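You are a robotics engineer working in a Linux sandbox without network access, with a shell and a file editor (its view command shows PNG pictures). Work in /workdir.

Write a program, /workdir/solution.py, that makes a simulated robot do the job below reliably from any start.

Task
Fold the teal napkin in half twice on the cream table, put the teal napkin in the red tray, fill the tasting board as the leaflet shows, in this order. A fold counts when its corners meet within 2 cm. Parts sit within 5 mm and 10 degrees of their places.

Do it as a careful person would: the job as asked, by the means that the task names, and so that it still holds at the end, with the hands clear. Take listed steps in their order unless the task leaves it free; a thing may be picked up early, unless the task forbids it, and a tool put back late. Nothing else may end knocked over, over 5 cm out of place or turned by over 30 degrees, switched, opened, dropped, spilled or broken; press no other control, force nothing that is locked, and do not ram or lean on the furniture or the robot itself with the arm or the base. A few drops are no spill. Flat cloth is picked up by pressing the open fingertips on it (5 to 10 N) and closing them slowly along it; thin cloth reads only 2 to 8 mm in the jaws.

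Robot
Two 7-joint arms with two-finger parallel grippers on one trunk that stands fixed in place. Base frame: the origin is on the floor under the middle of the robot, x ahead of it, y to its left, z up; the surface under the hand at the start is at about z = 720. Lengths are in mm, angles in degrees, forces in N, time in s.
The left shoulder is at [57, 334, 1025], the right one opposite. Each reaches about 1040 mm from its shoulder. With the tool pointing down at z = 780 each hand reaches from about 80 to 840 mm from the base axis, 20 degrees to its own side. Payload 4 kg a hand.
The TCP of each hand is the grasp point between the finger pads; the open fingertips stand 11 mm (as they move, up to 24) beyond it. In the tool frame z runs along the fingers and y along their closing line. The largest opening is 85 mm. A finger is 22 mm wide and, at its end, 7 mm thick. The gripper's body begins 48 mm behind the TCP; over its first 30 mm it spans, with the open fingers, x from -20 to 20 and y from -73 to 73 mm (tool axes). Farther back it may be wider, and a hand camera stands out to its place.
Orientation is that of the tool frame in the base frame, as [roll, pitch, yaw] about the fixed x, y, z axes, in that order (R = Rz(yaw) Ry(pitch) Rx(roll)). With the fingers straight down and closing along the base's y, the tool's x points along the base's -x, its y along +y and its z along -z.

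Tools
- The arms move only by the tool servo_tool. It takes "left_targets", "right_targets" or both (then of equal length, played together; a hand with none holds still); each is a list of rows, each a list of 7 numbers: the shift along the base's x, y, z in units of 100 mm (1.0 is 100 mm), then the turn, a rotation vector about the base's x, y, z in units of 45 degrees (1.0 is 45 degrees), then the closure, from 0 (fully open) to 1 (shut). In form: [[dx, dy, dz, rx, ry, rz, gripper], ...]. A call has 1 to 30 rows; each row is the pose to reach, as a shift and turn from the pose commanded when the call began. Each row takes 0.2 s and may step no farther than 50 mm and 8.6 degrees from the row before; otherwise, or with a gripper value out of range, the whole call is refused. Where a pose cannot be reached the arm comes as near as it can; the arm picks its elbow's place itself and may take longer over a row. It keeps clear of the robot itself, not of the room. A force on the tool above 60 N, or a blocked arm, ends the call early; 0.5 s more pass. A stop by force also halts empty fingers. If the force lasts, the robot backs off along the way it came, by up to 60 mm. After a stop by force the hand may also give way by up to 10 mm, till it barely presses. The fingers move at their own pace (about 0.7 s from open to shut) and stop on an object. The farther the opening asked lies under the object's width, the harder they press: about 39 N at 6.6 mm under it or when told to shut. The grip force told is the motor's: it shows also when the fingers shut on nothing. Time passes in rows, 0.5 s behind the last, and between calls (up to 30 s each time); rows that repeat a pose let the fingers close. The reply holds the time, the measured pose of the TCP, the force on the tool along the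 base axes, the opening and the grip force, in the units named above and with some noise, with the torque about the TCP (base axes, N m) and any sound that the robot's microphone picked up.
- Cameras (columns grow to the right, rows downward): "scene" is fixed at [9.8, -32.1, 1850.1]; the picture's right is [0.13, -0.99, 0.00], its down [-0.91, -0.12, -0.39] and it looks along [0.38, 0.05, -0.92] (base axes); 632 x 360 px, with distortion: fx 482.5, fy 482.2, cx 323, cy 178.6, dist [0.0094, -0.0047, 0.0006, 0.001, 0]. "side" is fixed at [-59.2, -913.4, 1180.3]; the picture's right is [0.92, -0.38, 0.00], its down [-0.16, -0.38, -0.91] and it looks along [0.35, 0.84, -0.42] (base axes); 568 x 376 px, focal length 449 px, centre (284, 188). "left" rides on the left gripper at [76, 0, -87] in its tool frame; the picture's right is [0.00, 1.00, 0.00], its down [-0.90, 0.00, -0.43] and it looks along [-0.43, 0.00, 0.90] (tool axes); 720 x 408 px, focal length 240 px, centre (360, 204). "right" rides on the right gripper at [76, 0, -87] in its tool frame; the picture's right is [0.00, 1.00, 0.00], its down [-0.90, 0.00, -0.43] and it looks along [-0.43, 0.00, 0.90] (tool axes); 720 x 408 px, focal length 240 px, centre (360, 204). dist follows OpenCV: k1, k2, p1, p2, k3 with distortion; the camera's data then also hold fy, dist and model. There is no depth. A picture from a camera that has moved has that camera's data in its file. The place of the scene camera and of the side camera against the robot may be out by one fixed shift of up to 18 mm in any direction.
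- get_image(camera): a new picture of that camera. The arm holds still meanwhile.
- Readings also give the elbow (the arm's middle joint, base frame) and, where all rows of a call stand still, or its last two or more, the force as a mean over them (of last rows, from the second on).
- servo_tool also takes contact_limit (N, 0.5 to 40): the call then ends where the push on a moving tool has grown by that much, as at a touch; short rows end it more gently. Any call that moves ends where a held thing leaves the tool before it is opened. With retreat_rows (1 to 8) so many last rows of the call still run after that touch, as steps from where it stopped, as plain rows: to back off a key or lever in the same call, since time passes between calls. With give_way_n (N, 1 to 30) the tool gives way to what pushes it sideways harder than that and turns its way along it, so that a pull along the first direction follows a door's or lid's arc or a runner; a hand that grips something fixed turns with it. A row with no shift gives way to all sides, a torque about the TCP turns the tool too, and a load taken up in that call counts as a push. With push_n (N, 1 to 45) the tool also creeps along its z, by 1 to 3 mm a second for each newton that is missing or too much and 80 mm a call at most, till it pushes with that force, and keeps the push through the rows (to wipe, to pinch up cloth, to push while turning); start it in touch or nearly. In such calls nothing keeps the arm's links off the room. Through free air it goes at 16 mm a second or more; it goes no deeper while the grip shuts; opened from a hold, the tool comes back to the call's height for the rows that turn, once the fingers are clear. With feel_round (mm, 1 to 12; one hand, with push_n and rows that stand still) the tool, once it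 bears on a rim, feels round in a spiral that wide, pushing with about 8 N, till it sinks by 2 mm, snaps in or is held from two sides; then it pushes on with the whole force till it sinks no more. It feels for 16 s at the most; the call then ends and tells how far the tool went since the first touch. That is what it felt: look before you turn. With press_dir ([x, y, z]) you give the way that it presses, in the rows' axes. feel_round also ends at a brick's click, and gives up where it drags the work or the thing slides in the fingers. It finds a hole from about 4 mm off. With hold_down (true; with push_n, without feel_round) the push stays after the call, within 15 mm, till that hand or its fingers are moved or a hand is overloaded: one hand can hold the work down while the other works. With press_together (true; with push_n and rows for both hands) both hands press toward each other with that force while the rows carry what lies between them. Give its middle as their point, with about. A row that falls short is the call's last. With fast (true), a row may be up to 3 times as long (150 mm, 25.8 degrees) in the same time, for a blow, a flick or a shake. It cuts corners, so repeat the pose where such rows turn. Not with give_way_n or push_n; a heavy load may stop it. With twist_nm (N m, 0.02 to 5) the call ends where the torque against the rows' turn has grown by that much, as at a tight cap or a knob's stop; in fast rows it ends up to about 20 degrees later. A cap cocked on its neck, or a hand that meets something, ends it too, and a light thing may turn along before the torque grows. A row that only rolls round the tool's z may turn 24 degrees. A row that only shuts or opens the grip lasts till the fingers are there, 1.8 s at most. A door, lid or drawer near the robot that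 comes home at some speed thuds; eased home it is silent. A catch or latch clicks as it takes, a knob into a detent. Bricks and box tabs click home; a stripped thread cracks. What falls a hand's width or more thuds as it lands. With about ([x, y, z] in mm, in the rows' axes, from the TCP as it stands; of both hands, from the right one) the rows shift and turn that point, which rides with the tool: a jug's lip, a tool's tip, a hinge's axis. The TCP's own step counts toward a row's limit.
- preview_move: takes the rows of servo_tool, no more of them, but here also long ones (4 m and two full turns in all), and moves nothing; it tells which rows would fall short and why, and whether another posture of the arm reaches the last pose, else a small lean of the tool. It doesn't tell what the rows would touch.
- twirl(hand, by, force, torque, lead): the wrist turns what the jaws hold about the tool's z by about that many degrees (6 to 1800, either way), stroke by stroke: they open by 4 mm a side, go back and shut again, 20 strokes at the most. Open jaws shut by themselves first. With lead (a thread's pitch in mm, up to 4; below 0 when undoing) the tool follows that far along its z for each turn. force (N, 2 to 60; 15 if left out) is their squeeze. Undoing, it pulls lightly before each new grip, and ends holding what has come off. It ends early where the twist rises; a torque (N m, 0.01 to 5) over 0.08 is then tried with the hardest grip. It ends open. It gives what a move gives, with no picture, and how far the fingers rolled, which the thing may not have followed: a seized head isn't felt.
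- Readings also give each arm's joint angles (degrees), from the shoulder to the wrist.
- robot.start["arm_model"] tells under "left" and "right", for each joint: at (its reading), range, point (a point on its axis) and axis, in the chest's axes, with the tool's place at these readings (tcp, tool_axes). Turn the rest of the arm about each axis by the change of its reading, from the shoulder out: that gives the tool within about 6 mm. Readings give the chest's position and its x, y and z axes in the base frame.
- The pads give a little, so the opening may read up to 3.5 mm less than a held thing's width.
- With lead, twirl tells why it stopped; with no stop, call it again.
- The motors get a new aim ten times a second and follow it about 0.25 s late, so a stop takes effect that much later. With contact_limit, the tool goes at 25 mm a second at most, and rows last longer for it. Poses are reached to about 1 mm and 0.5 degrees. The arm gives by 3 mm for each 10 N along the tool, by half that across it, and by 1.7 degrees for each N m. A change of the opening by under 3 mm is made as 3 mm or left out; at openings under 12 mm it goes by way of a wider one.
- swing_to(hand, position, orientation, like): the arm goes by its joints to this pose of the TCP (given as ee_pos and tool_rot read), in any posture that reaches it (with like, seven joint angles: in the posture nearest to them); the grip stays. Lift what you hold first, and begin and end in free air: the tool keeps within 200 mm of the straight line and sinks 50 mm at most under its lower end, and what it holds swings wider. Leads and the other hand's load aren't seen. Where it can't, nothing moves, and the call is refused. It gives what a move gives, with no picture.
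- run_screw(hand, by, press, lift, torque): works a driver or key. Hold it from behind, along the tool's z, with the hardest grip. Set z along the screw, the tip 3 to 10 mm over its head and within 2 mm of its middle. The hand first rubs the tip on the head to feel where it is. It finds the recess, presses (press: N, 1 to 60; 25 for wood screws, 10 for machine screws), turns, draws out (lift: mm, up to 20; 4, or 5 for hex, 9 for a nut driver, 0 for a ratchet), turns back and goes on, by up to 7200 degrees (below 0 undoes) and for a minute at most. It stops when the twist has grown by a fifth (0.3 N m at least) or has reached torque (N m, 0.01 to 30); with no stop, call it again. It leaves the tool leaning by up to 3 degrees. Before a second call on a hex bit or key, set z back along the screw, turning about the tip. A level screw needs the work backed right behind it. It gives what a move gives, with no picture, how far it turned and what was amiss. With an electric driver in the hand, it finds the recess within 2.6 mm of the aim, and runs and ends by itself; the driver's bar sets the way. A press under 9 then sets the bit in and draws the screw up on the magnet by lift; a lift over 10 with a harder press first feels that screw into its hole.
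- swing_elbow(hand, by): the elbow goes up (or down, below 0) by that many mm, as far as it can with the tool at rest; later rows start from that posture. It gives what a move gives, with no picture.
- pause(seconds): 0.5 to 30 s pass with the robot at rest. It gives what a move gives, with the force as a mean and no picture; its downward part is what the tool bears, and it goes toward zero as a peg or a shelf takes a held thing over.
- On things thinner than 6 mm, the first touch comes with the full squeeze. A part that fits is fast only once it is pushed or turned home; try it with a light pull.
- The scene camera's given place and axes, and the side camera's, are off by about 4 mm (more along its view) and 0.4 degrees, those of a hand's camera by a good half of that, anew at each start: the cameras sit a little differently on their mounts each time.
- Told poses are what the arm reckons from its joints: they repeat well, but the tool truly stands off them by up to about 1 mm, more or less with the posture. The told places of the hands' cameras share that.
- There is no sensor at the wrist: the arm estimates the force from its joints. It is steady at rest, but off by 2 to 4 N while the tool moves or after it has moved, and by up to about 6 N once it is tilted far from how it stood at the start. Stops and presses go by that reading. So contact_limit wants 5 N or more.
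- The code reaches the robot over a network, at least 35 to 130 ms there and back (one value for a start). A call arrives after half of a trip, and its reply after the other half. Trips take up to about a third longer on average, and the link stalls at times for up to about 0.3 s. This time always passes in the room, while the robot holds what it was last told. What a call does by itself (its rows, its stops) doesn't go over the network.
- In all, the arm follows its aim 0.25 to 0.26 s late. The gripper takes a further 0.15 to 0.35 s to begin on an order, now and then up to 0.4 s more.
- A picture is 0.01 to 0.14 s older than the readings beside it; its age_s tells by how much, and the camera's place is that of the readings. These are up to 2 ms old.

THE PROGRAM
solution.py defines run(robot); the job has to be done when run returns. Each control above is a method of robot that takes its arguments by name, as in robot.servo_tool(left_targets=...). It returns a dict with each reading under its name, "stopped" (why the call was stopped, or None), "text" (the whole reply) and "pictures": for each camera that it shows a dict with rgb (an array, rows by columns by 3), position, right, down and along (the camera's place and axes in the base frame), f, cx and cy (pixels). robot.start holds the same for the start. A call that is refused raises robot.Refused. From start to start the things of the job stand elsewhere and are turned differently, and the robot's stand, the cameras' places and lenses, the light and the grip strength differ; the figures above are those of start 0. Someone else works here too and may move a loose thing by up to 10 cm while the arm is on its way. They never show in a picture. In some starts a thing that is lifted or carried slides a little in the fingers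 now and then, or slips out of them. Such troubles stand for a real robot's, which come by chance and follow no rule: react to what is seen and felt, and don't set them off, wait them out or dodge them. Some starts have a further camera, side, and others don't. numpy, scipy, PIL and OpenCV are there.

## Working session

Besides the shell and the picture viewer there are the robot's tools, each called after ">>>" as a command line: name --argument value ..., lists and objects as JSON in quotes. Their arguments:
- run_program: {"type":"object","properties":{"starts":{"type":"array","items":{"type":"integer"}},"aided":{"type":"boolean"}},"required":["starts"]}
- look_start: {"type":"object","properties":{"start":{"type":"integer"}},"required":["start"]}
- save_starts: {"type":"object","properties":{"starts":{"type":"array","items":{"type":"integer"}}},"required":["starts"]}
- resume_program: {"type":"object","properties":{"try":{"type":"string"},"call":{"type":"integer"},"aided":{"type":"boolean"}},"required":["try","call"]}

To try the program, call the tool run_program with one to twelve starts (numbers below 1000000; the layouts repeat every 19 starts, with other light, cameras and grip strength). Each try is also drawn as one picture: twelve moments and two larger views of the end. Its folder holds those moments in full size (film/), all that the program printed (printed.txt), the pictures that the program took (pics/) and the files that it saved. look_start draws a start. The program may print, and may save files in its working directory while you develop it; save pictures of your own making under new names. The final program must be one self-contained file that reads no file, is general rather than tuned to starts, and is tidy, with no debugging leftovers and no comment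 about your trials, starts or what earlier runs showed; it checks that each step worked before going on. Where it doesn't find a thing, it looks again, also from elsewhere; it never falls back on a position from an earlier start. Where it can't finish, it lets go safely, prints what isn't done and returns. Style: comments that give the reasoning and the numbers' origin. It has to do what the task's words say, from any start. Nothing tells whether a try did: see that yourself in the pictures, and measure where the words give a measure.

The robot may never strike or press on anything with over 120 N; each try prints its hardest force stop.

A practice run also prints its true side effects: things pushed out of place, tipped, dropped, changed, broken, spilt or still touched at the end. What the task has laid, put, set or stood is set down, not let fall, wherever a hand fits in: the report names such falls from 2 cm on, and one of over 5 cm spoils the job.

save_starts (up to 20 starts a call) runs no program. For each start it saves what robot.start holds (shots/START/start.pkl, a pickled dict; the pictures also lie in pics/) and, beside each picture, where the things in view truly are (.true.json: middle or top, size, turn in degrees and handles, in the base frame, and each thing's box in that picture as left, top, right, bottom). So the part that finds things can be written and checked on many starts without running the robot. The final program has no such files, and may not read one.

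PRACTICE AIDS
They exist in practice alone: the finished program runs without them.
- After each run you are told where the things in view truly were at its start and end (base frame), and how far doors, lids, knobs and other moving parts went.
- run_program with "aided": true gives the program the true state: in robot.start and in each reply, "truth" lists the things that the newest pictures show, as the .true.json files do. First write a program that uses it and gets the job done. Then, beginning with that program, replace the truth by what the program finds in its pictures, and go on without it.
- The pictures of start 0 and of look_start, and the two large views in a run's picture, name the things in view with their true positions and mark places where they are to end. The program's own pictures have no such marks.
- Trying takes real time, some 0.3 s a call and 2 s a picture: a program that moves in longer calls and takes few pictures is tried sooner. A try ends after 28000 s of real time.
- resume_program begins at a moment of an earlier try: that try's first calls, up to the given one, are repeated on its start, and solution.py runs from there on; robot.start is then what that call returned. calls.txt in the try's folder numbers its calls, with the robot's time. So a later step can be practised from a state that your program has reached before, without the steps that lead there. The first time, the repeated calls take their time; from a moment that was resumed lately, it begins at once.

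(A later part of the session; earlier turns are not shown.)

>>> run_program --starts '[3862,3863,3864,3865,3866,3867,3868,3869,3870,3871,3872,3873]' --aided true

```text
start 3862: the program ran to its end; ended at 722 s after 323 calls; force stops 0; side effects: none; picture: runs/074_start3862/film.png
truly, at the start (base frame, mm): teal napkin middle [542.0, -125.0, 739.0], its own corners [[556.0, -10.0, 721.0], [589.0, -93.0, 721.0], [606.0, -191.0, 728.0], [436.0, -125.0, 723.0]], 23% lying open; cream table top [555.0, -50.0, 720.0], turned -90.0 degrees; red tray top [421.0, -356.0, 724.0], turned -77.0 degrees; vanilla taster middle [495.0, 397.0, 750.0], turned 45.0 degrees; wafer roll middle [604.0, 402.0, 762.0], turned -94.0 degrees; gelato spoon middle [595.0, 282.0, 771.0], turned -94.0 degrees; strawberry taster middle [423.0, 85.0, 750.0], turned -46.0 degrees; wafer roll middle [601.0, 362.0, 762.0], turned -94.0 degrees; gelato spoon middle [593.0, 242.0, 771.0], turned -94.0 degrees; chocolate taster middle [507.0, 251.0, 750.0], turned -51.0 degrees; wafer roll middle [598.0, 322.0, 762.0], turned -94.0 degrees; gelato spoon middle [590.0, 202.0, 771.0], turned -94.0 degrees; table number middle [587.0, 162.0, 771.0], turned -94.0 degrees; tasting leaflet middle [749.0, 360.0, 853.0], turned -90.0 degrees; garnish rack middle [595.0, 282.0, 734.0], turned -94.0 degrees; tasting board middle [380.0, 275.0, 730.0], turned -90.0 degrees
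truly, at the end (base frame, mm): teal napkin middle [448.0, -64.0, 722.0], its own corners [[595.0, 94.0, 727.0], [606.0, -211.0, 724.0], [292.0, -206.0, 721.0], [289.0, 74.0, 726.0]], 92% lying open; cream table top [555.0, -50.0, 720.0], turned -90.0 degrees; red tray top [422.0, -465.0, 724.0], turned -77.0 degrees; vanilla taster middle [495.0, 397.0, 750.0], turned 45.0 degrees; wafer roll middle [604.0, 402.0, 762.0], turned -94.0 degrees; gelato spoon middle [595.0, 282.0, 771.0], turned -94.0 degrees; strawberry taster middle [420.0, 464.0, 750.0], turned -42.0 degrees; wafer roll middle [601.0, 362.0, 762.0], turned -94.0 degrees; gelato spoon middle [593.0, 242.0, 771.0], turned -94.0 degrees; chocolate taster middle [507.0, 251.0, 750.0], turned -51.0 degrees; wafer roll middle [598.0, 322.0, 762.0], turned -94.0 degrees; gelato spoon middle [590.0, 202.0, 771.0], turned -94.0 degrees; table number middle [587.0, 162.0, 771.0], turned -94.0 degrees; tasting board middle [380.0, 275.0, 730.0], turned -90.0 degrees; red tray middle [422.0, -465.0, 730.0], turned -77.0 degrees; garnish rack middle [595.0, 282.0, 734.0], turned -94.0 degrees

start 3863: the program ran to its end; ended at 735 s after 309 calls; force stops 0; side effects: none; picture: runs/074_start3863/film.png
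truly, at the start (base frame, mm): teal napkin middle [512.0, -33.0, 739.0], its own corners [[510.0, 83.0, 721.0], [570.0, -5.0, 721.0], [580.0, -88.0, 737.0], [467.0, -85.0, 721.0]], 23% lying open; cream table top [555.0, 0.0, 720.0], turned -90.0 degrees; red tray top [622.0, -353.0, 724.0], turned -94.0 degrees; vanilla taster middle [476.0, 358.0, 750.0], turned 22.0 degrees; wafer roll middle [582.0, 487.0, 762.0], turned -84.0 degrees; gelato spoon middle [595.0, 368.0, 771.0], turned -84.0 degrees; strawberry taster middle [643.0, 97.0, 750.0], turned -72.0 degrees; wafer roll middle [586.0, 447.0, 762.0], turned -84.0 degrees; gelato spoon middle [599.0, 328.0, 771.0], turned -84.0 degrees; chocolate taster middle [529.0, 142.0, 750.0], turned -161.0 degrees; wafer roll middle [590.0, 408.0, 762.0], turned -84.0 degrees; gelato spoon middle [603.0, 288.0, 771.0], turned -84.0 degrees; table number middle [608.0, 248.0, 771.0], turned -84.0 degrees; garnish rack middle [595.0, 368.0, 734.0], turned -84.0 degrees; tasting leaflet middle [748.0, 409.0, 853.0], turned -90.0 degrees; tasting board middle [380.0, 325.0, 730.0], turned -90.0 degrees
truly, at the end (base frame, mm): teal napkin middle [533.0, -144.0, 731.0], its own corners [[569.0, -126.0, 747.0], [567.0, -127.0, 752.0], [412.0, -202.0, 721.0], [422.0, -153.0, 729.0]], 31% lying open; cream table top [555.0, 0.0, 720.0], turned -90.0 degrees; red tray top [573.0, -413.0, 724.0], turned -94.0 degrees; vanilla taster middle [476.0, 358.0, 750.0], turned 22.0 degrees; wafer roll middle [582.0, 487.0, 762.0], turned -84.0 degrees; gelato spoon middle [595.0, 368.0, 771.0], turned -84.0 degrees; strawberry taster middle [490.0, 445.0, 750.0], turned -65.0 degrees; wafer roll middle [586.0, 447.0, 762.0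], turned -84.0 degrees; gelato spoon middle [599.0, 328.0, 771.0], turned -84.0 degrees; chocolate taster middle [509.0, 274.0, 750.0], turned 165.0 degrees; wafer roll middle [590.0, 408.0, 762.0], turned -84.0 degrees; gelato spoon middle [603.0, 288.0, 771.0], turned -84.0 degrees; table number middle [608.0, 248.0, 771.0], turned -84.0 degrees; tasting board middle [380.0, 325.0, 730.0], turned -90.0 degrees; red tray middle [573.0, -413.0, 730.0], turned -94.0 degrees; garnish rack middle [595.0, 368.0, 734.0], turned -84.0 degrees

start 3864: the program ran to its end; ended at 823 s after 427 calls; force stops 0; side effects: none; picture: runs/074_start3864/film.png
truly, at the start (base frame, mm): teal napkin middle [458.0, -115.0, 739.0], its own corners [[509.0, -18.0, 721.0], [508.0, -132.0, 721.0], [484.0, -206.0, 722.0], [391.0, -106.0, 721.0]], 20% lying open; cream table top [555.0, -50.0, 720.0], turned -90.0 degrees; red tray top [553.0, -381.0, 724.0], turned -125.0 degrees; vanilla taster middle [553.0, 89.0, 750.0], turned -26.0 degrees; wafer roll middle [587.0, 403.0, 762.0], turned -92.0 degrees; gelato spoon middle [583.0, 283.0, 771.0], turned -92.0 degrees; strawberry taster middle [484.0, 229.0, 750.0], turned 124.0 degrees; wafer roll middle [586.0, 363.0, 762.0], turned -92.0 degrees; gelato spoon middle [582.0, 243.0, 771.0], turned -92.0 degrees; chocolate taster middle [479.0, 314.0, 750.0], turned 39.0 degrees; wafer roll middle [584.0, 323.0, 762.0], turned -92.0 degrees; gelato spoon middle [580.0, 203.0, 771.0], turned -92.0 degrees; table number middle [579.0, 163.0, 771.0], turned -92.0 degrees; tasting board middle [380.0, 275.0, 730.0], turned -90.0 degrees; garnish rack middle [583.0, 283.0, 734.0], turned -92.0 degrees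; tasting leaflet middle [729.0, 333.0, 853.0], turned -89.0 degrees
truly, at the end (base frame, mm): teal napkin middle [535.0, -383.0, 726.0], its own corners [[498.0, -286.0, 725.0], [500.0, -289.0, 731.0], [500.0, -283.0, 732.0], [503.0, -288.0, 730.0]], 26% lying open; cream table top [555.0, -50.0, 720.0], turned -90.0 degrees; red tray top [550.0, -382.0, 724.0], turned -125.0 degrees; vanilla taster middle [374.0, 362.0, 756.0], turned 136.0 degrees; wafer roll middle [373.0, 202.0, 797.0], turned -100.0 degrees; gelato spoon middle [407.0, 169.0, 770.0], turned -90.0 degrees; strawberry taster middle [373.0, 282.0, 756.0], turned 130.0 degrees; wafer roll middle [373.0, 282.0, 797.0], turned -88.0 degrees; gelato spoon middle [412.0, 248.0, 770.0], turned -90.0 degrees; chocolate taster middle [373.0, 202.0, 756.0], turned 40.0 degrees; wafer roll middle [373.0, 363.0, 797.0], turned -88.0 degrees; gelato spoon middle [409.0, 327.0, 770.0], turned -90.0 degrees; table number middle [411.0, 382.0, 770.0], turned -91.0 degrees; tasting board middle [381.0, 274.0, 730.0], turned -90.0 degrees; red tray middle [550.0, -382.0, 730.0], turned -125.0 degrees; garnish rack middle [583.0, 283.0, 734.0], turned -92.0 degrees
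The job is done.

start 3865: the program ran to its end; ended at 951 s after 486 calls; force stops 0; side effects: none; picture: runs/074_start3865/film.png
truly, at the start (base frame, mm): teal napkin middle [394.0, -148.0, 742.0], its own corners [[457.0, -63.0, 721.0], [450.0, -171.0, 724.0], [417.0, -238.0, 721.0], [328.0, -117.0, 721.0]], 23% lying open; cream table top [505.0, -100.0, 720.0], turned -90.0 degrees; red tray top [481.0, -381.0, 724.0], turned -81.0 degrees; vanilla taster middle [403.0, 419.0, 750.0], turned -80.0 degrees; wafer roll middle [536.0, 368.0, 762.0], turned -92.0 degrees; gelato spoon middle [533.0, 248.0, 771.0], turned -92.0 degrees; strawberry taster middle [500.0, 51.0, 750.0], turned -150.0 degrees; wafer roll middle [535.0, 328.0, 762.0], turned -92.0 degrees; gelato spoon middle [531.0, 208.0, 771.0], turned -92.0 degrees; chocolate taster middle [425.0, 99.0, 750.0], turned 90.0 degrees; wafer roll middle [534.0, 288.0, 762.0], turned -92.0 degrees; gelato spoon middle [530.0, 168.0, 771.0], turned -92.0 degrees; table number middle [529.0, 128.0, 771.0], turned -92.0 degrees; garnish rack middle [533.0, 248.0, 734.0], turned -92.0 degrees; tasting leaflet middle [683.0, 290.0, 853.0], turned -89.0 degrees; tasting board middle [330.0, 225.0, 730.0], turned -90.0 degrees
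truly, at the end (base frame, mm): teal napkin middle [478.0, -368.0, 728.0], its own corners [[529.0, -276.0, 733.0], [539.0, -273.0, 731.0], [542.0, -288.0, 725.0], [522.0, -281.0, 725.0]], 27% lying open; cream table top [505.0, -100.0, 720.0], turned -90.0 degrees; red tray top [481.0, -381.0, 724.0], turned -81.0 degrees; vanilla taster middle [321.0, 313.0, 756.0], turned -119.0 degrees; wafer roll middle [321.0, 153.0, 797.0], turned -90.0 degrees; gelato spoon middle [360.0, 118.0, 770.0], turned -90.0 degrees; strawberry taster middle [321.0, 233.0, 756.0], turned 162.0 degrees; wafer roll middle [321.0, 232.0, 797.0], turned -87.0 degrees; gelato spoon middle [359.0, 198.0, 770.0], turned -90.0 degrees; chocolate taster middle [321.0, 153.0, 756.0], turned 86.0 degrees; wafer roll middle [322.0, 313.0, 797.0], turned -89.0 degrees; gelato spoon middle [362.0, 280.0, 770.0], turned -90.0 degrees; table number middle [359.0, 333.0, 770.0], turned -90.0 degrees; tasting board middle [329.0, 225.0, 730.0], turned -90.0 degrees; red tray middle [481.0, -381.0, 730.0], turned -81.0 degrees; garnish rack middle [532.0, 248.0, 734.0], turned -92.0 degrees
The job is done.

start 3866: the program ran to its end; ended at 832 s after 445 calls; force stops 0; side effects: none; picture: runs/074_start3866/film.png
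truly, at the start (base frame, mm): teal napkin middle [564.0, -63.0, 738.0], its own corners [[582.0, 50.0, 721.0], [622.0, -64.0, 721.0], [626.0, -127.0, 726.0], [488.0, -85.0, 721.0]], 24% lying open; cream table top [655.0, 0.0, 720.0], turned -90.0 degrees; red tray top [573.0, -335.0, 724.0], turned -121.0 degrees; vanilla taster middle [674.0, 479.0, 750.0], turned 94.0 degrees; wafer roll middle [686.0, 402.0, 762.0], turned -85.0 degrees; gelato spoon middle [696.0, 282.0, 771.0], turned -85.0 degrees; strawberry taster middle [552.0, 82.0, 750.0], turned -87.0 degrees; wafer roll middle [689.0, 362.0, 762.0], turned -85.0 degrees; gelato spoon middle [699.0, 243.0, 771.0], turned -85.0 degrees; chocolate taster middle [575.0, 420.0, 750.0], turned -98.0 degrees; wafer roll middle [693.0, 322.0, 762.0], turned -85.0 degrees; gelato spoon middle [702.0, 203.0, 771.0], turned -85.0 degrees; table number middle [706.0, 163.0, 771.0], turned -85.0 degrees; tasting board middle [480.0, 325.0, 730.0], turned -90.0 degrees; red tray middle [573.0, -335.0, 730.0], turned -121.0 degrees; garnish rack middle [696.0, 282.0, 734.0], turned -85.0 degrees
truly, at the end (base frame, mm): teal napkin middle [582.0, -334.0, 726.0], its own corners [[569.0, -232.0, 725.0], [565.0, -235.0, 729.0], [574.0, -229.0, 733.0], [573.0, -229.0, 732.0]], 26% lying open; cream table top [655.0, 0.0, 720.0], turned -90.0 degrees; red tray top [574.0, -336.0, 724.0], turned -122.0 degrees; vanilla taster middle [473.0, 414.0, 756.0], turned 82.0 degrees; wafer roll middle [472.0, 253.0, 797.0], turned -89.0 degrees; gelato spoon middle [511.0, 219.0, 770.0], turned -90.0 degrees; strawberry taster middle [472.0, 333.0, 756.0], turned -90.0 degrees; wafer roll middle [472.0, 334.0, 797.0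], turned -89.0 degrees; gelato spoon middle [513.0, 299.0, 770.0], turned -90.0 degrees; chocolate taster middle [473.0, 253.0, 756.0], turned -98.0 degrees; wafer roll middle [472.0, 414.0, 797.0], turned -88.0 degrees; gelato spoon middle [511.0, 376.0, 770.0], turned -90.0 degrees; table number middle [510.0, 434.0, 770.0], turned -90.0 degrees; tasting board middle [481.0, 326.0, 730.0], turned -90.0 degrees; red tray middle [574.0, -336.0, 730.0], turned -122.0 degrees
The job is done.

start 3867: the program ran to its end; ended at 855 s after 451 calls; force stops 0; side effects: none; picture: runs/074_start3867/film.png
truly, at the start (base frame, mm): teal napkin middle [588.0, -137.0, 740.0], its own corners [[598.0, -18.0, 721.0], [652.0, -113.0, 721.0], [630.0, -250.0, 741.0], [494.0, -143.0, 721.0]], 24% lying open; cream table top [655.0, -50.0, 720.0], turned -90.0 degrees; red tray top [741.0, -284.0, 724.0], turned -93.0 degrees; vanilla taster middle [618.0, 370.0, 750.0], turned -86.0 degrees; wafer roll middle [659.0, 299.0, 762.0], turned -85.0 degrees; gelato spoon middle [669.0, 179.0, 771.0], turned -85.0 degrees; strawberry taster middle [494.0, 73.0, 750.0], turned -112.0 degrees; wafer roll middle [662.0, 259.0, 762.0], turned -85.0 degrees; gelato spoon middle [672.0, 139.0, 771.0], turned -85.0 degrees; chocolate taster middle [573.0, 85.0, 750.0], turned 101.0 degrees; wafer roll middle [666.0, 219.0, 762.0], turned -85.0 degrees; gelato spoon middle [676.0, 99.0, 771.0], turned -85.0 degrees; table number middle [679.0, 59.0, 771.0], turned -85.0 degrees; tasting board middle [480.0, 275.0, 730.0], turned -90.0 degrees; garnish rack middle [669.0, 179.0, 734.0], turned -85.0 degrees; tasting leaflet middle [833.0, 371.0, 853.0],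 turned -90.0 degrees
truly, at the end (base frame, mm): teal napkin middle [737.0, -270.0, 726.0], its own corners [[802.0, -185.0, 725.0], [802.0, -194.0, 729.0], [808.0, -193.0, 729.0], [805.0, -192.0, 728.0]], 27% lying open; cream table top [655.0, -50.0, 720.0], turned -90.0 degrees; red tray top [741.0, -282.0, 724.0], turned -93.0 degrees; vanilla taster middle [472.0, 364.0, 756.0], turned -116.0 degrees; wafer roll middle [473.0, 204.0, 797.0], turned -91.0 degrees; gelato spoon middle [507.0, 171.0, 770.0], turned -90.0 degrees; strawberry taster middle [472.0, 283.0, 756.0], turned -108.0 degrees; wafer roll middle [472.0, 284.0, 797.0], turned -90.0 degrees; gelato spoon middle [508.0, 249.0, 770.0], turned -91.0 degrees; chocolate taster middle [472.0, 204.0, 756.0], turned 98.0 degrees; wafer roll middle [471.0, 364.0, 797.0], turned -119.0 degrees; gelato spoon middle [510.0, 330.0, 770.0], turned -91.0 degrees; table number middle [509.0, 383.0, 770.0], turned -90.0 degrees; tasting board middle [480.0, 275.0, 730.0], turned -90.0 degrees
The job is done.

start 3868: the program ran to its end; ended at 772 s after 350 calls; force stops 0; side effects: none; picture: runs/074_start3868/film.png
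truly, at the start (base frame, mm): teal napkin middle [522.0, -93.0, 739.0], its own corners [[496.0, 5.0, 721.0], [572.0, -64.0, 721.0], [594.0, -140.0, 736.0], [468.0, -116.0, 721.0]], 21% lying open; cream table top [605.0, -50.0, 720.0], turned -90.0 degrees; red tray top [601.0, -329.0, 724.0], turned -79.0 degrees; vanilla taster middle [542.0, 295.0, 750.0], turned -118.0 degrees; wafer roll middle [657.0, 334.0, 762.0], turned -99.0 degrees; gelato spoon middle [637.0, 216.0, 771.0], turned -99.0 degrees; strawberry taster middle [506.0, 104.0, 750.0], turned -111.0 degrees; wafer roll middle [651.0, 295.0, 762.0], turned -99.0 degrees; gelato spoon middle [631.0, 176.0, 771.0], turned -99.0 degrees; chocolate taster middle [577.0, 471.0, 750.0], turned -80.0 degrees; wafer roll middle [644.0, 255.0, 762.0], turned -99.0 degrees; gelato spoon middle [624.0, 137.0, 771.0], turned -99.0 degrees; table number middle [618.0, 97.0, 771.0], turned -99.0 degrees; tasting board middle [430.0, 275.0, 730.0], turned -90.0 degrees; garnish rack middle [637.0, 216.0, 734.0], turned -99.0 degrees; tasting leaflet middle [799.0, 360.0, 853.0], turned -90.0 degrees
truly, at the end (base frame, mm): teal napkin middle [504.0, -153.0, 723.0], its own corners [[611.0, -329.0, 721.0], [664.0, -30.0, 721.0], [358.0, 12.0, 721.0], [381.0, -295.0, 721.0]], 85% lying open; cream table top [605.0, -50.0, 720.0], turned -90.0 degrees; red tray top [562.0, -538.0, 724.0], turned -79.0 degrees; vanilla taster middle [542.0, 295.0, 750.0], turned -118.0 degrees; wafer roll middle [657.0, 334.0, 762.0], turned -99.0 degrees; gelato spoon middle [637.0, 216.0, 771.0], turned -99.0 degrees; strawberry taster middle [506.0, 104.0, 750.0], turned -111.0 degrees; wafer roll middle [651.0, 295.0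, 762.0], turned -99.0 degrees; gelato spoon middle [631.0, 176.0, 771.0], turned -99.0 degrees; chocolate taster middle [577.0, 471.0, 750.0], turned -80.0 degrees; wafer roll middle [644.0, 255.0, 762.0], turned -99.0 degrees; gelato spoon middle [624.0, 137.0, 771.0], turned -99.0 degrees; table number middle [618.0, 97.0, 771.0], turned -99.0 degrees; tasting board middle [430.0, 275.0, 730.0], turned -90.0 degrees; red tray middle [562.0, -538.0, 730.0], turned -79.0 degrees; garnish rack middle [637.0, 216.0, 734.0], turned -99.0 degrees

start 3869: the program ran to its end; ended at 708 s after 304 calls; force stops 0; side effects: none; picture: runs/074_start3869/film.png
truly, at the start (base frame, mm): teal napkin middle [441.0, 6.0, 739.0], its own corners [[462.0, 109.0, 721.0], [499.0, -1.0, 721.0], [499.0, -73.0, 721.0], [361.0, -4.0, 721.0]], 22% lying open; cream table top [505.0, 0.0, 720.0], turned -90.0 degrees; red tray top [534.0, -298.0, 724.0], turned -87.0 degrees; vanilla taster middle [425.0, 345.0, 750.0], turned -78.0 degrees; wafer roll middle [535.0, 415.0, 762.0], turned -85.0 degrees; gelato spoon middle [544.0, 296.0, 771.0], turned -85.0 degrees; strawberry taster middle [442.0, 240.0, 750.0], turned 10.0 degrees; wafer roll middle [538.0, 376.0, 762.0], turned -85.0 degrees; gelato spoon middle [547.0, 256.0, 771.0], turned -85.0 degrees; chocolate taster middle [433.0, 520.0, 750.0], turned -49.0 degrees; wafer roll middle [541.0, 336.0, 762.0], turned -85.0 degrees; gelato spoon middle [550.0, 216.0, 771.0], turned -85.0 degrees; table number middle [554.0, 176.0, 771.0], turned -85.0 degrees; tasting leaflet middle [695.0, 423.0, 853.0], turned -90.0 degrees; garnish rack middle [544.0, 296.0, 734.0], turned -85.0 degrees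; tasting board middle [330.0, 325.0, 730.0], turned -90.0 degrees
truly, at the end (base frame, mm): teal napkin middle [454.0, -67.0, 721.0], its own corners [[302.0, -224.0, 725.0], [298.0, 80.0, 721.0], [603.0, 91.0, 725.0], [598.0, -206.0, 721.0]], 99% lying open; cream table top [505.0, 0.0, 720.0], turned -90.0 degrees; red tray top [556.0, -439.0, 724.0], turned -87.0 degrees; vanilla taster middle [425.0, 345.0, 750.0], turned -78.0 degrees; wafer roll middle [535.0, 415.0, 762.0], turned -85.0 degrees; gelato spoon middle [544.0, 296.0, 771.0], turned -85.0 degrees; strawberry taster middle [442.0, 240.0, 750.0], turned 10.0 degrees; wafer roll middle [538.0, 376.0, 762.0], turned -85.0 degrees; gelato spoon middle [547.0, 256.0, 771.0], turned -85.0 degrees; chocolate taster middle [433.0, 520.0, 750.0], turned -49.0 degrees; wafer roll middle [541.0, 336.0, 762.0], turned -85.0 degrees; gelato spoon middle [550.0, 216.0, 771.0], turned -85.0 degrees; table number middle [554.0, 176.0, 771.0], turned -85.0 degrees; tasting board middle [330.0, 325.0, 730.0], turned -90.0 degrees; garnish rack middle [544.0, 296.0, 734.0], turned -85.0 degrees; red tray middle [556.0, -439.0, 730.0], turned -87.0 degrees

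start 3870: the program ran to its end; ended at 931 s after 499 calls; force stops 0; side effects: none; picture: runs/074_start3870/film.png
truly, at the start (base frame, mm): teal napkin middle [453.0, -124.0, 737.0], its own corners [[494.0, -6.0, 721.0], [536.0, -108.0, 721.0], [510.0, -204.0, 721.0], [367.0, -139.0, 721.0]], 28% lying open; cream table top [505.0, -100.0, 720.0], turned -90.0 degrees; red tray top [446.0, -395.0, 724.0], turned -54.0 degrees; vanilla taster middle [441.0, 301.0, 750.0], turned -80.0 degrees; wafer roll middle [557.0, 304.0, 762.0], turned -94.0 degrees; gelato spoon middle [550.0, 184.0, 771.0], turned -94.0 degrees; strawberry taster middle [440.0, 146.0, 750.0], turned -158.0 degrees; wafer roll middle [555.0, 264.0, 762.0], turned -94.0 degrees; gelato spoon middle [547.0, 144.0, 771.0], turned -94.0 degrees; chocolate taster middle [453.0, 36.0, 750.0], turned -125.0 degrees; wafer roll middle [552.0, 224.0, 762.0], turned -94.0 degrees; gelato spoon middle [544.0, 104.0, 771.0], turned -94.0 degrees; table number middle [542.0, 64.0, 771.0], turned -94.0 degrees; tasting leaflet middle [699.0, 310.0, 853.0], turned -90.0 degrees; garnish rack middle [550.0, 184.0, 734.0], turned -94.0 degrees; tasting board middle [330.0, 225.0, 730.0], turned -90.0 degrees
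truly, at the end (base frame, mm): teal napkin middle [452.0, -391.0, 727.0], its own corners [[453.0, -285.0, 725.0], [464.0, -290.0, 728.0], [470.0, -285.0, 727.0], [466.0, -287.0, 726.0]], 27% lying open; cream table top [505.0, -100.0, 720.0], turned -90.0 degrees; red tray top [446.0, -395.0, 724.0], turned -54.0 degrees; vanilla taster middle [322.0, 310.0, 756.0], turned -121.0 degrees; wafer roll middle [322.0, 150.0, 797.0], turned -90.0 degrees; gelato spoon middle [358.0, 116.0, 770.0], turned -90.0 degrees; strawberry taster middle [322.0, 230.0, 756.0], turned -162.0 degrees; wafer roll middle [322.0, 230.0, 797.0], turned -91.0 degrees; gelato spoon middle [360.0, 195.0, 770.0], turned -90.0 degrees; chocolate taster middle [322.0, 150.0, 756.0], turned -46.0 degrees; wafer roll middle [322.0, 309.0, 797.0], turned -92.0 degrees; gelato spoon middle [360.0, 275.0, 770.0], turned -90.0 degrees; table number middle [360.0, 330.0, 770.0], turned -90.0 degrees; tasting board middle [330.0, 222.0, 730.0], turned -90.0 degrees; red tray middle [446.0, -395.0, 730.0], turned -54.0 degrees; garnish rack middle [547.0, 184.0, 734.0], turned -94.0 degrees
The job is done.

start 3871: the program ran to its end; ended at 740 s after 319 calls; force stops 0; side effects: none; picture: runs/074_start3871/film.png
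truly, at the start (base frame, mm): teal napkin middle [423.0, -102.0, 739.0], its own corners [[463.0, -1.0, 722.0], [467.0, -107.0, 721.0], [434.0, -214.0, 721.0], [340.0, -65.0, 721.0]], 23% lying open; cream table top [505.0, -100.0, 720.0], turned -90.0 degrees; red tray top [465.0, -477.0, 724.0], turned -106.0 degrees; vanilla taster middle [472.0, 372.0, 750.0], turned -89.0 degrees; wafer roll middle [551.0, 352.0, 762.0], turned -92.0 degrees; gelato spoon middle [547.0, 232.0, 771.0], turned -92.0 degrees; strawberry taster middle [467.0, 100.0, 750.0], turned -32.0 degrees; wafer roll middle [550.0, 312.0, 762.0], turned -92.0 degrees; gelato spoon middle [546.0, 192.0, 771.0], turned -92.0 degrees; chocolate taster middle [441.0, 265.0, 750.0], turned 2.0 degrees; wafer roll middle [549.0, 272.0, 762.0], turned -92.0 degrees; gelato spoon middle [545.0, 152.0, 771.0], turned -92.0 degrees; table number middle [544.0, 112.0, 771.0], turned -92.0 degrees; tasting leaflet middle [694.0, 302.0, 853.0], turned -90.0 degrees; garnish rack middle [547.0, 232.0, 734.0], turned -92.0 degrees; tasting board middle [330.0, 225.0, 730.0], turned -90.0 degrees
truly, at the end (base frame, mm): teal napkin middle [420.0, -144.0, 723.0], its own corners [[346.0, -212.0, 721.0], [356.0, -228.0, 724.0], [341.0, -213.0, 728.0], [340.0, -206.0, 728.0]], 27% lying open; cream table top [505.0, -100.0, 720.0], turned -90.0 degrees; red tray top [466.0, -548.0, 724.0], turned -107.0 degrees; vanilla taster middle [472.0, 372.0, 750.0], turned -89.0 degrees; wafer roll middle [551.0, 352.0, 762.0], turned -92.0 degrees; gelato spoon middle [547.0, 232.0, 771.0], turned -92.0 degrees; strawberry taster middle [467.0, 100.0, 750.0], turned -32.0 degrees; wafer roll middle [550.0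, 312.0, 762.0], turned -92.0 degrees; gelato spoon middle [546.0, 192.0, 771.0], turned -92.0 degrees; chocolate taster middle [441.0, 265.0, 750.0], turned 2.0 degrees; wafer roll middle [549.0, 272.0, 762.0], turned -92.0 degrees; gelato spoon middle [545.0, 152.0, 771.0], turned -92.0 degrees; table number middle [544.0, 112.0, 771.0], turned -92.0 degrees; tasting board middle [330.0, 225.0, 730.0], turned -90.0 degrees; red tray middle [466.0, -548.0, 730.0], turned -107.0 degrees; garnish rack middle [547.0, 232.0, 734.0], turned -92.0 degrees

start 3872: the program ran to its end; ended at 852 s after 465 calls; force stops 0; side effects: none; picture: runs/074_start3872/film.png
truly, at the start (base frame, mm): teal napkin middle [423.0, -144.0, 739.0], its own corners [[463.0, -40.0, 721.0], [467.0, -159.0, 721.0], [450.0, -233.0, 721.0], [359.0, -139.0, 721.0]], 20% lying open; cream table top [505.0, -100.0, 720.0], turned -90.0 degrees; red tray top [582.0, -417.0, 724.0], turned -107.0 degrees; vanilla taster middle [431.0, 245.0, 750.0], turned 162.0 degrees; wafer roll middle [534.0, 290.0, 762.0], turned -91.0 degrees; gelato spoon middle [532.0, 170.0, 771.0], turned -91.0 degrees; strawberry taster middle [381.0, 11.0, 750.0], turned 133.0 degrees; wafer roll middle [534.0, 250.0, 762.0], turned -91.0 degrees; gelato spoon middle [531.0, 130.0, 771.0], turned -91.0 degrees; chocolate taster middle [528.0, 411.0, 750.0], turned 159.0 degrees; wafer roll middle [533.0, 210.0, 762.0], turned -91.0 degrees; gelato spoon middle [531.0, 90.0, 771.0], turned -91.0 degrees; table number middle [530.0, 50.0, 771.0], turned -91.0 degrees; tasting leaflet middle [702.0, 297.0, 853.0], turned -90.0 degrees; garnish rack middle [532.0, 170.0, 734.0], turned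 -91.0 degrees; tasting board middle [330.0, 225.0, 730.0], turned -90.0 degrees
truly, at the end (base frame, mm): teal napkin middle [599.0, -409.0, 727.0], its own corners [[568.0, -306.0, 725.0], [562.0, -318.0, 729.0], [575.0, -305.0, 734.0], [575.0, -306.0, 733.0]], 26% lying open; cream table top [505.0, -100.0, 720.0], turned -90.0 degrees; red tray top [584.0, -417.0, 724.0], turned -107.0 degrees; vanilla taster middle [323.0, 313.0, 756.0], turned 120.0 degrees; wafer roll middle [322.0, 153.0, 797.0], turned -89.0 degrees; gelato spoon middle [360.0, 119.0, 770.0], turned -90.0 degrees; strawberry taster middle [322.0, 233.0, 756.0], turned 97.0 degrees; wafer roll middle [322.0, 233.0, 797.0], turned -86.0 degrees; gelato spoon middle [358.0, 201.0, 770.0], turned -90.0 degrees; chocolate taster middle [322.0, 153.0, 756.0], turned 154.0 degrees; wafer roll middle [322.0, 313.0, 797.0], turned -78.0 degrees; gelato spoon middle [362.0, 277.0, 770.0], turned -90.0 degrees; table number middle [361.0, 332.0, 770.0], turned -91.0 degrees; tasting board middle [330.0, 225.0, 730.0], turned -90.0 degrees; garnish rack middle [533.0, 171.0, 734.0], turned -92.0 degrees; red tray middle [584.0, -417.0, 730.0], turned -107.0 degrees
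The job is done.

start 3873: the program ran to its end; ended at 836 s after 412 calls; force stops 0; side effects: none; picture: runs/074_start3873/film.png
truly, at the start (base frame, mm): teal napkin middle [537.0, -74.0, 740.0], its own corners [[588.0, 44.0, 721.0], [589.0, -83.0, 721.0], [589.0, -176.0, 721.0], [446.0, -34.0, 726.0]], 25% lying open; cream table top [605.0, -100.0, 720.0], turned -90.0 degrees; red tray top [628.0, -392.0, 724.0], turned -68.0 degrees; vanilla taster middle [529.0, 180.0, 750.0], turned -154.0 degrees; wafer roll middle [645.0, 320.0, 762.0], turned -92.0 degrees; gelato spoon middle [640.0, 200.0, 771.0], turned -92.0 degrees; strawberry taster middle [468.0, 424.0, 750.0], turned -81.0 degrees; wafer roll middle [643.0, 280.0, 762.0], turned -92.0 degrees; gelato spoon middle [639.0, 160.0, 771.0], turned -92.0 degrees; chocolate taster middle [554.0, 290.0, 750.0], turned 44.0 degrees; wafer roll middle [642.0, 240.0, 762.0], turned -92.0 degrees; gelato spoon middle [637.0, 120.0, 771.0], turned -92.0 degrees; table number middle [636.0, 80.0, 771.0], turned -92.0 degrees; tasting board middle [430.0, 225.0, 730.0], turned -90.0 degrees; garnish rack middle [640.0, 200.0, 734.0], turned -92.0 degrees; tasting leaflet middle [793.0, 311.0, 853.0], turned -92.0 degrees
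truly, at the end (base frame, mm): teal napkin middle [632.0, -392.0, 726.0], its own corners [[683.0, -301.0, 725.0], [674.0, -299.0, 728.0], [686.0, -299.0, 730.0], [684.0, -306.0, 728.0]], 26% lying open; cream table top [605.0, -100.0, 720.0], turned -90.0 degrees; red tray top [625.0, -393.0, 724.0], turned -69.0 degrees; vanilla taster middle [421.0, 313.0, 756.0], turned 151.0 degrees; wafer roll middle [422.0, 154.0, 797.0], turned -90.0 degrees; gelato spoon middle [461.0, 116.0, 770.0], turned -90.0 degrees; strawberry taster middle [422.0, 233.0, 756.0], turned -80.0 degrees; wafer roll middle [421.0, 233.0, 797.0], turned -89.0 degrees; gelato spoon middle [460.0, 200.0, 770.0], turned -90.0 degrees; chocolate taster middle [422.0, 154.0, 756.0], turned 43.0 degrees; wafer roll middle [421.0, 313.0, 797.0], turned -89.0 degrees; gelato spoon middle [460.0, 280.0, 770.0], turned -90.0 degrees; table number middle [459.0, 334.0, 770.0], turned -90.0 degrees; tasting board middle [430.0, 225.0, 730.0], turned -90.0 degrees; red tray middle [625.0, -393.0, 730.0], turned -69.0 degrees
The job is done.
```

```bash
cd /workdir; for s in 3862 3863 3868 3869 3871; do echo == $s; grep -E "FLAT|CHECK|SETB|GIVE|LIMIT|STOP|DONE|pinched l" runs/074_start$s/log.txt | cut -c1-110 | tr '\n' '|' | cut -c1-1800; echo; done
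```

```text
== 3862
DONE the whole job 76.9 13:52:21|DONE clearing the table 99.3 13:52:46|FLAT 257.8 13:59:30|  pinched l 1.9/40 r 1.9/40|  CHECK first [310.2 159.9]|  pinched l 1.9/40 r 6.1/11|  pinched l 2.4/40 r 11.2/40|  pinched l 2.4/40 r 11.2/40|  CHECK second [195.6 162.8]|SETBACK the corners of the second fold do not meet|FLAT 661.3 14:16:15|LIMIT|

== 3863
DONE the whole job 73.6 13:51:45|DONE clearing the table 115.2 13:52:35|FLAT 315.4 14:01:43|  pinched l 5.1/2 r 2.0/21|  CHECK first [319.6 159.3]|  pinched l 2.0/22 r 6.2/2|  pinched l 11.3/22 r 12.5/21|  pinched l 12.9/20 r 12.1/21|  CHECK second [211.  193.8]|SETBACK the corners of the second fold do not meet|SETBACK the first grip was not on a corner|SETBACK the first grip was not on a corner|LIMIT|

== 3868
DONE the whole job 75.1 13:52:23|DONE clearing the table 75.1 13:52:23|FLAT 328.8 14:03:17|  pinched l 2.0/37 r 2.0/37|  CHECK first [315.4 156.1]|  pinched l 2.3/36 r 2.9/37|  CHECK second [164.9 168.7]|SETBACK the corners of the second fold do not meet|LIMIT|

== 3869
DONE the whole job 72.0 13:52:16|DONE clearing the table 72.0 13:52:16|FLAT 353.6 14:04:18|  pinched l 5.2/4 r 6.4/10|  pinched l 3.6/4 r 2.0/13|  CHECK first [339.  187.9]|SETBACK the corners of the first fold do not meet|STOP servo_tool stopped in row 6 (left hand): the held thing left the tool; the commanded pose is now the meas|LIMIT|

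== 3871
DONE the whole job 64.8 13:52:12|DONE clearing the table 64.8 13:52:12|SETBACK the arm fell short of its aim|FLAT 440.0 14:07:42|  pinched l 1.9/39 r 1.9/40|  CHECK first [317.  161.1]|  pinched l 4.8/7 r 11.1/39|  pinched l 5.5/6 r 10.7/40|  pinched l 2.2/40 r 9.2/40|  CHECK second [163.7 168.8]|SETBACK the corners of the second fold do not meet|LIMIT|
```

```bash
cd /workdir; cat fs.py; python3 fs.py 074 | cut -c1-420
```

```text
"""fs.py RUN starts: compact story of the folds"""
import sys,re,ast,numpy as np,itertools
run=sys.argv[1]
import glob
starts=sys.argv[2:] or sorted([d.split('start')[-1] for d in glob.glob(f'runs/{run}_start*')],key=int)
for s in starts:
    out=[]; on=False; L=open(f'runs/{run}_start{s}/log.txt').read().split('\n'); n=0
    for i,l in enumerate(L):
        if l.startswith('FLAT'): on=True; out.append('\n  F'+l.split()[1].split('.')[0]); n=0
        if not on: continue
        m=re.match(r'\s*([\d.]+) #\d+ (\w+) (\[\[.*\]\]) d .* top ([\d.]+)',l)
        if m:
            o=np.array(ast.literal_eval(m[3])); D=sorted(np.linalg.norm(o[a]-o[b]) for a,b in itertools.combinations(range(4),2))
            v=f'{D[-1]:.0f}' if D[-1]<120 else (f'{D[0]:.0f},{D[1]:.0f}' if D[1]<120 else 'flat')
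            z=''
            if m[2]=='hang': z='z'+'/'.join(str(k) for k in o[:,2]-o[:,2].min())
            if m[2]=='pinched' and D[1]<120: z='L%.0f/%.0f'%tuple(d for d in (np.linalg.norm(o[a]-o[(a+1)%4]) for a in range(4)) if d>120)
            if m[2]=='look':
                r=re.search(r'\[\s*([\d.]+)\s+([\d.]+)\s*\]',L[i+1]); z=f'[{float(r[1]):.0f}x{float(r[2]):.0f}]t{int(float(m[4]))-720}' if r else ''
            if m[2] in('stage','open'): z='L%.0f/%.0f'%tuple(d for d in (np.linalg.norm(o[a]-o[(a+1)%4]) for a in range(4)) if d>120)
            if m[2] not in('dipped','staged','END','scored','ironed') and v!='flat': out.append(f'{m[2][:4]} {v}{z}')
            if m[2]=='dragged' and D[-1]>120: out.append('\n   ')
        elif re.match(r'\s+(pinched|again|lifted|score|l \d)',l): out.append(re.sub(r'\s+',' ',l.strip()).replace('pinched ','P').replace('again ','A').replace('lifted ','U').replace('l ','').replace(' r ','|'))
        elif l.startswith(('SETB','GIVE','STOP','TEXT')): out.append(l[:60])
        elif l.startswith('DONE folding'): out.append('\n   ')
        elif 'pinch right' in l: out.append('p'+l.split(' w ')[1].split()[0])
    print(s,*out)
3862 
  F257 score 85.1/0|1.9/40 score 85.1/0|1.9/40 score 85.1/0|1.9/40 P1.9/40|1.9/40 U1.9/40|1.9/40 hang 11,26z12/9/0/3 1.9/40|1.9/40 drag 5,6 
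    look 5,6[310x160]t8 crea 4,5 look 4,6[157x308]t7 P1.9/40|6.1/11 A1.9/40|4.0/9 A1.9/40|3.5/13 P2.4/40|11.2/40 A2.4/40|11.2/40 A2.4/40|11.2/40 A2.4/40|11.2/36 P2.4/40|11.2/40 A2.4/40|11.2/40 A2.4/40|11.2/40 A2.4/39|11.2/37 stag 5,10L259/274 pinc 5,10L259/274 U2.4/40|11.2/37 hang 119z39/58/0/3 2.4/40|11.2/37 drag 109 look 108[163x196]t28 SETBACK the corners of the second fold do not meet look 108[163x196]t28 p0.0 A8
  F661 score 85.1/0|1.9/31 score 85.1/0|6.4/3 score 85.1/0|1.9/40
3863 
  F315 score 85.0/0|6.2/3 score 85.0/0|7.0/2 score 85.0/0|2.0/16 P5.1/2|2.0/21 A2.3/5|2.0/22 A2.0/22|2.0/21 U2.0/22|2.0/21 hang 4,14z7/3/1/0 2.0/22|2.0/21 drag 5,8 
    look 6,8[159x320]t8 crea 5,7 look 6,7[159x318]t7 P2.0/22|6.2/2 A2.0/22|4.7/4 A2.0/22|3.9/8 A2.0/22|10.1/19 P11.3/22|12.5/21 A11.7/21|12.5/21 A11.7/22|12.5/20 A12.1/22|12.5/18 P12.9/20|12.1/21 A12.9/20|12.5/20 A12.9/20|12.5/19 A12.9/22|12.5/22 stag 7,12L268/283 pinc 7,12L268/283 U12.5/21|12.5/22 hang 24,41z45/63/0/8 12.5/22|12.5/22 drag 10,11 
    look 10,11[194x211]t30 SETBACK the corners of the second fold do not meet look 10,11[193x211]t30 p2.0 hang 16,35z301/291/12/0 fan 10,16 SETBACK the first grip was not on a corner look 22,28[278x141]t40 A85.0/0|4.3/5 A85.0/0|6.2/3 A85.0/0|3.1/7 p2.7 hang 10,54z278/288/12/0 fan 10,49 SETBACK the first grip was not on a corner look 5,51[257x144]t46
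3864 
  F304 score 84.8/0|2.0/27 score 84.8/0|2.0/22 score 84.8/0|2.0/20 P2.0/28|2.0/26 U2.0/28|2.0/27 hang 16,16z8/10/0/7 2.0/28|2.0/26 drag 5,9 
    look 6,9[315x158]t9 crea 6,8 look 6,9[158x314]t8 P2.9/28|5.9/5 A2.9/28|4.3/6 A2.9/27|4.0/28 stag 6,7L267/273 pinc 6,7L267/273 U2.9/28|4.0/28 hang 21z3/10/0/6 2.9/28|3.6/28 drag 8 look 9[159x158]t11 
    look 9[159x157]t10 look 9[160x156]t9 A85.1/0|3.2/8 A85.1/0|3.6/6 A85.1/0|2.9/28 p2.9 spin 10 half 6 draw 8 look 8[160x156]t14
3865 
  F378 score 84.8/0|2.0/28 score 84.8/0|2.0/21 score 84.8/0|2.0/29 P2.0/34|2.0/34 U2.0/33|2.0/33 hang 31,40z24/0/1/7 2.0/33|2.0/34 drag 15,20 
    look 15,21[159x320]t21 crea 12,13 look 9,14[158x316]t13 P2.0/34|8.5/8 A2.0/34|6.8/18 A2.0/34|8.0/6 A2.0/34|6.8/10 P9.5/28|7.5/8 A9.2/29|4.8/4 A8.5/31|3.2/34 A8.8/29|3.2/34 P5.2/3|5.5/3 A2.5/34|3.2/10 A2.5/34|3.5/4 A2.5/34|3.5/4 stag 2,17L278/264 pinc 2,17L278/264 U2.5/34|3.5/4 hang 31z12/0/1/20 2.5/34|3.2/4 drag 21 look 20[163x164]t18 
    look 21[163x165]t18 look 22[164x162]t18 p2.0 spin 21 half 21 draw 20 look 20[165x160]t25
3866 
  F285 score 85.1/0|1.9/39 score 85.1/0|1.9/38 score 85.1/0|1.9/39 P1.9/39|1.9/39 U1.9/39|1.9/38 hang 16,27z10/10/0/5 1.9/39|1.9/39 drag 5,10 
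    look 5,10[314x157]t10 crea 5,7 look 5,9[157x313]t8 P4.5/5|3.2/39 A3.8/9|3.2/38 A2.6/39|3.2/39 stag 10,12L249/268 pinc 10,12L249/268 U2.6/39|3.2/39 hang 37z5/26/0/3 2.6/39|3.2/39 drag 18 look 17[159x160]t19 
    look 17[159x160]t19 look 18[159x160]t19 A84.8/0|2.6/39 p2.6 spin 18 half 15 draw 12 look 12[158x157]t22
3867 
  F266 score 85.3/0|2.1/18 score 85.3/0|2.1/16 score 85.3/0|2.1/21 P2.1/24|2.1/24 U2.1/24|2.1/24 hang 5,21z7/5/0/2 2.1/24|2.1/23 drag 3,7 
    look 3,6[156x314]t7 crea 3,5 look 4,5[157x312]t6 P7.1/6|4.0/24 A3.1/24|4.0/24 stag 3,5L278/279 pinc 3,5L278/279 U2.7/24|4.0/24 hang 14z4/9/0/4 2.7/24|4.0/24 drag 9 look 9[160x158]t14 
    look 9[160x158]t11 TEXT 531.4 ['right hand out of reach, approached as far as t TEXT 534.1 ['right hand out of reach, approached as far as t look 9[158x159]t11 p2.3 spin 9 half 10 draw 10 look 9[161x161]t19 STOP servo_tool stopped in row 3 (left hand): the held thing SETBACK stopped in row 3 (left hand): the held thing left th
3868 
  F328 score 85.3/0|8.1/8 score 85.3/0|2.0/37 score 85.3/0|2.0/29 P2.0/37|2.0/37 U2.0/37|2.0/37 hang 12,25z0/7/4/2 2.0/37|2.0/37 drag 6,8 
    look 6,8[156x315]t13 crea 5,8 look 5,8[156x312]t8 P2.3/36|2.9/37 stag 13,15L245/270 pinc 13,15L245/270 U2.3/36|2.9/37 hang 69z0/19/61/5 2.3/36|2.9/37 drag 44 look 45[165x169]t21 SETBACK the corners of the second fold do not meet look 45[168x170]t21 p0.0 p2.3 p1.7 hang 69,101z0/95/366/154 p2.0 A2.0/20|2.0/37
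3869 
  F353 score 85.2/0|2.0/30 score 85.2/0|10.4/31 score 85.2/0|2.0/32 P5.2/4|6.4/10 A2.4/6|1.2/3 A2.0/32|1.2/2 A2.0/32|0.0/24 P3.6/4|2.0/13 A2.0/14|2.0/13 U2.0/14|2.0/13 hang 41,81z43/33/71/0 2.0/14|2.0/13 drag 35,85 
    look 35,85[339x188]t15 SETBACK the corners of the first fold do not meet look 35,85[341x189]t15 p2.0 hang 76,89z73/0/72/45 trai 76,111 look 73,115[358x176]t30 p2.0 STOP servo_tool stopped in row 6 (left hand): the held thing A2.0/32|2.0/32
3870 
  F254 score 85.3/0|2.1/22 score 85.3/0|2.1/22 score 85.3/0|8.4/4 P5.7/3|3.1/11 A3.1/5|2.3/16 A2.1/25|2.3/16 U2.1/25|2.1/16 hang 9,24z8/8/0/1 2.1/25|2.1/16 drag 2,4 
    look 2,4[322x158]t17 crea 1,4 look 2,4[158x319]t21 P2.7/25|6.1/4 A2.7/25|3.1/6 A2.7/25|2.7/25 stag 4,17L256/273 pinc 4,17L256/273 U2.7/25|2.7/25 hang 28z21/11/0/5 2.7/25|2.7/25 drag 17 look 17[163x164]t21 
    look 18[163x164]t18 look 18[163x168]t18 A85.3/0|4.4/4 A85.3/0|2.3/25 p2.3 spin 18 half 18 draw 17 look 18[168x165]t22 look 17[165x166]t22 STOP servo_tool stopped in row 13 (left hand): the held thin SETBACK stopped in row 13 (left hand): the held thing left t STOP servo_tool stopped in row 6 (left hand): the held thing SETBACK stopped in row 6 (left hand): the held thing left th STOP servo_tool stopped in row 3 (
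3871 
  F440 score 84.7/0|1.9/39 score 84.7/0|1.9/36 score 84.7/0|1.9/40 P1.9/39|1.9/40 U1.9/40|1.9/39 hang 10,21z2/0/1/3 1.9/40|1.9/40 drag 8,12 
    look 8,13[161x317]t18 crea 7,14 look 7,14[158x315]t9 P4.8/7|11.1/39 A3.7/10|10.7/40 A2.2/40|10.7/40 A2.2/40|10.7/40 P5.5/6|10.7/40 A4.1/12|11.1/39 A2.2/40|11.1/40 A2.2/40|11.1/39 P2.2/40|9.2/40 A2.2/40|3.3/9 A2.2/40|3.3/4 A2.2/40|3.3/9 stag 2,16L265/277 pinc 2,16L265/277 U2.2/40|3.3/8 hang 39z2/23/1/0 2.2/40|3.3/8 drag 27 look 27[169x164]t18 SETBACK the corners of the second fold do not meet look 27[171x166]t18
3872 
  F273 score 85.0/0|2.1/26 score 85.0/0|7.7/10 score 85.0/0|2.1/33 P5.6/4|2.1/33 A2.8/5|2.1/33 A2.1/33|2.1/32 U2.1/33|2.1/32 hang 9,16z7/7/2/0 2.1/33|2.1/33 drag 3,8 
    look 3,8[318x158]t7 crea 4,8 look 4,8[158x317]t7 P4.9/6|4.5/5 A2.8/33|3.8/11 A2.8/33|3.1/33 stag 3,18L259/277 pinc 3,18L259/277 U2.8/33|3.1/33 hang 33z1/24/2/0 2.8/32|3.1/33 drag 22 look 21[162x163]t18 
    look 22[163x163]t18 look 20[162x162]t18 A85.0/0|2.1/33 p2.1 spin 20 half 21 draw 19 look 18[162x160]t34 STOP servo_tool stopped in row 10 (left hand): the held thin TEXT 662.1 ['heard: thud[[205.0, 266.0, 1415.0], [68.0, -337 SETBACK stopped in row 10 (left hand): the held thing left t
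3873 
  F265 score 85.2/0|7.2/2 score 85.2/0|2.0/21 score 85.2/0|6.8/3 P2.0/22|2.0/22 U2.0/22|2.0/22 hang 19,22z5/5/0/1 2.0/22|2.0/22 drag 8,9 
    look 8,9[317x157]t9 crea 7,8 look 7,8[157x316]t7 P7.2/5|6.8/5 A2.8/22|5.2/4 A2.8/22|3.6/22 stag 7,16L256/271 pinc 7,16L256/271 U2.8/22|3.6/22 hang 33z5/28/0/4 2.8/22|3.6/21 drag 19 look 18[159x164]t20 
    look 18[160x164]t20 look 17[161x161]t20 A85.2/0|3.6/6 A85.2/0|4.8/3 A85.2/0|3.2/7 p3.2 spin 18 half 17 draw 13 look 13[161x159]t22
```

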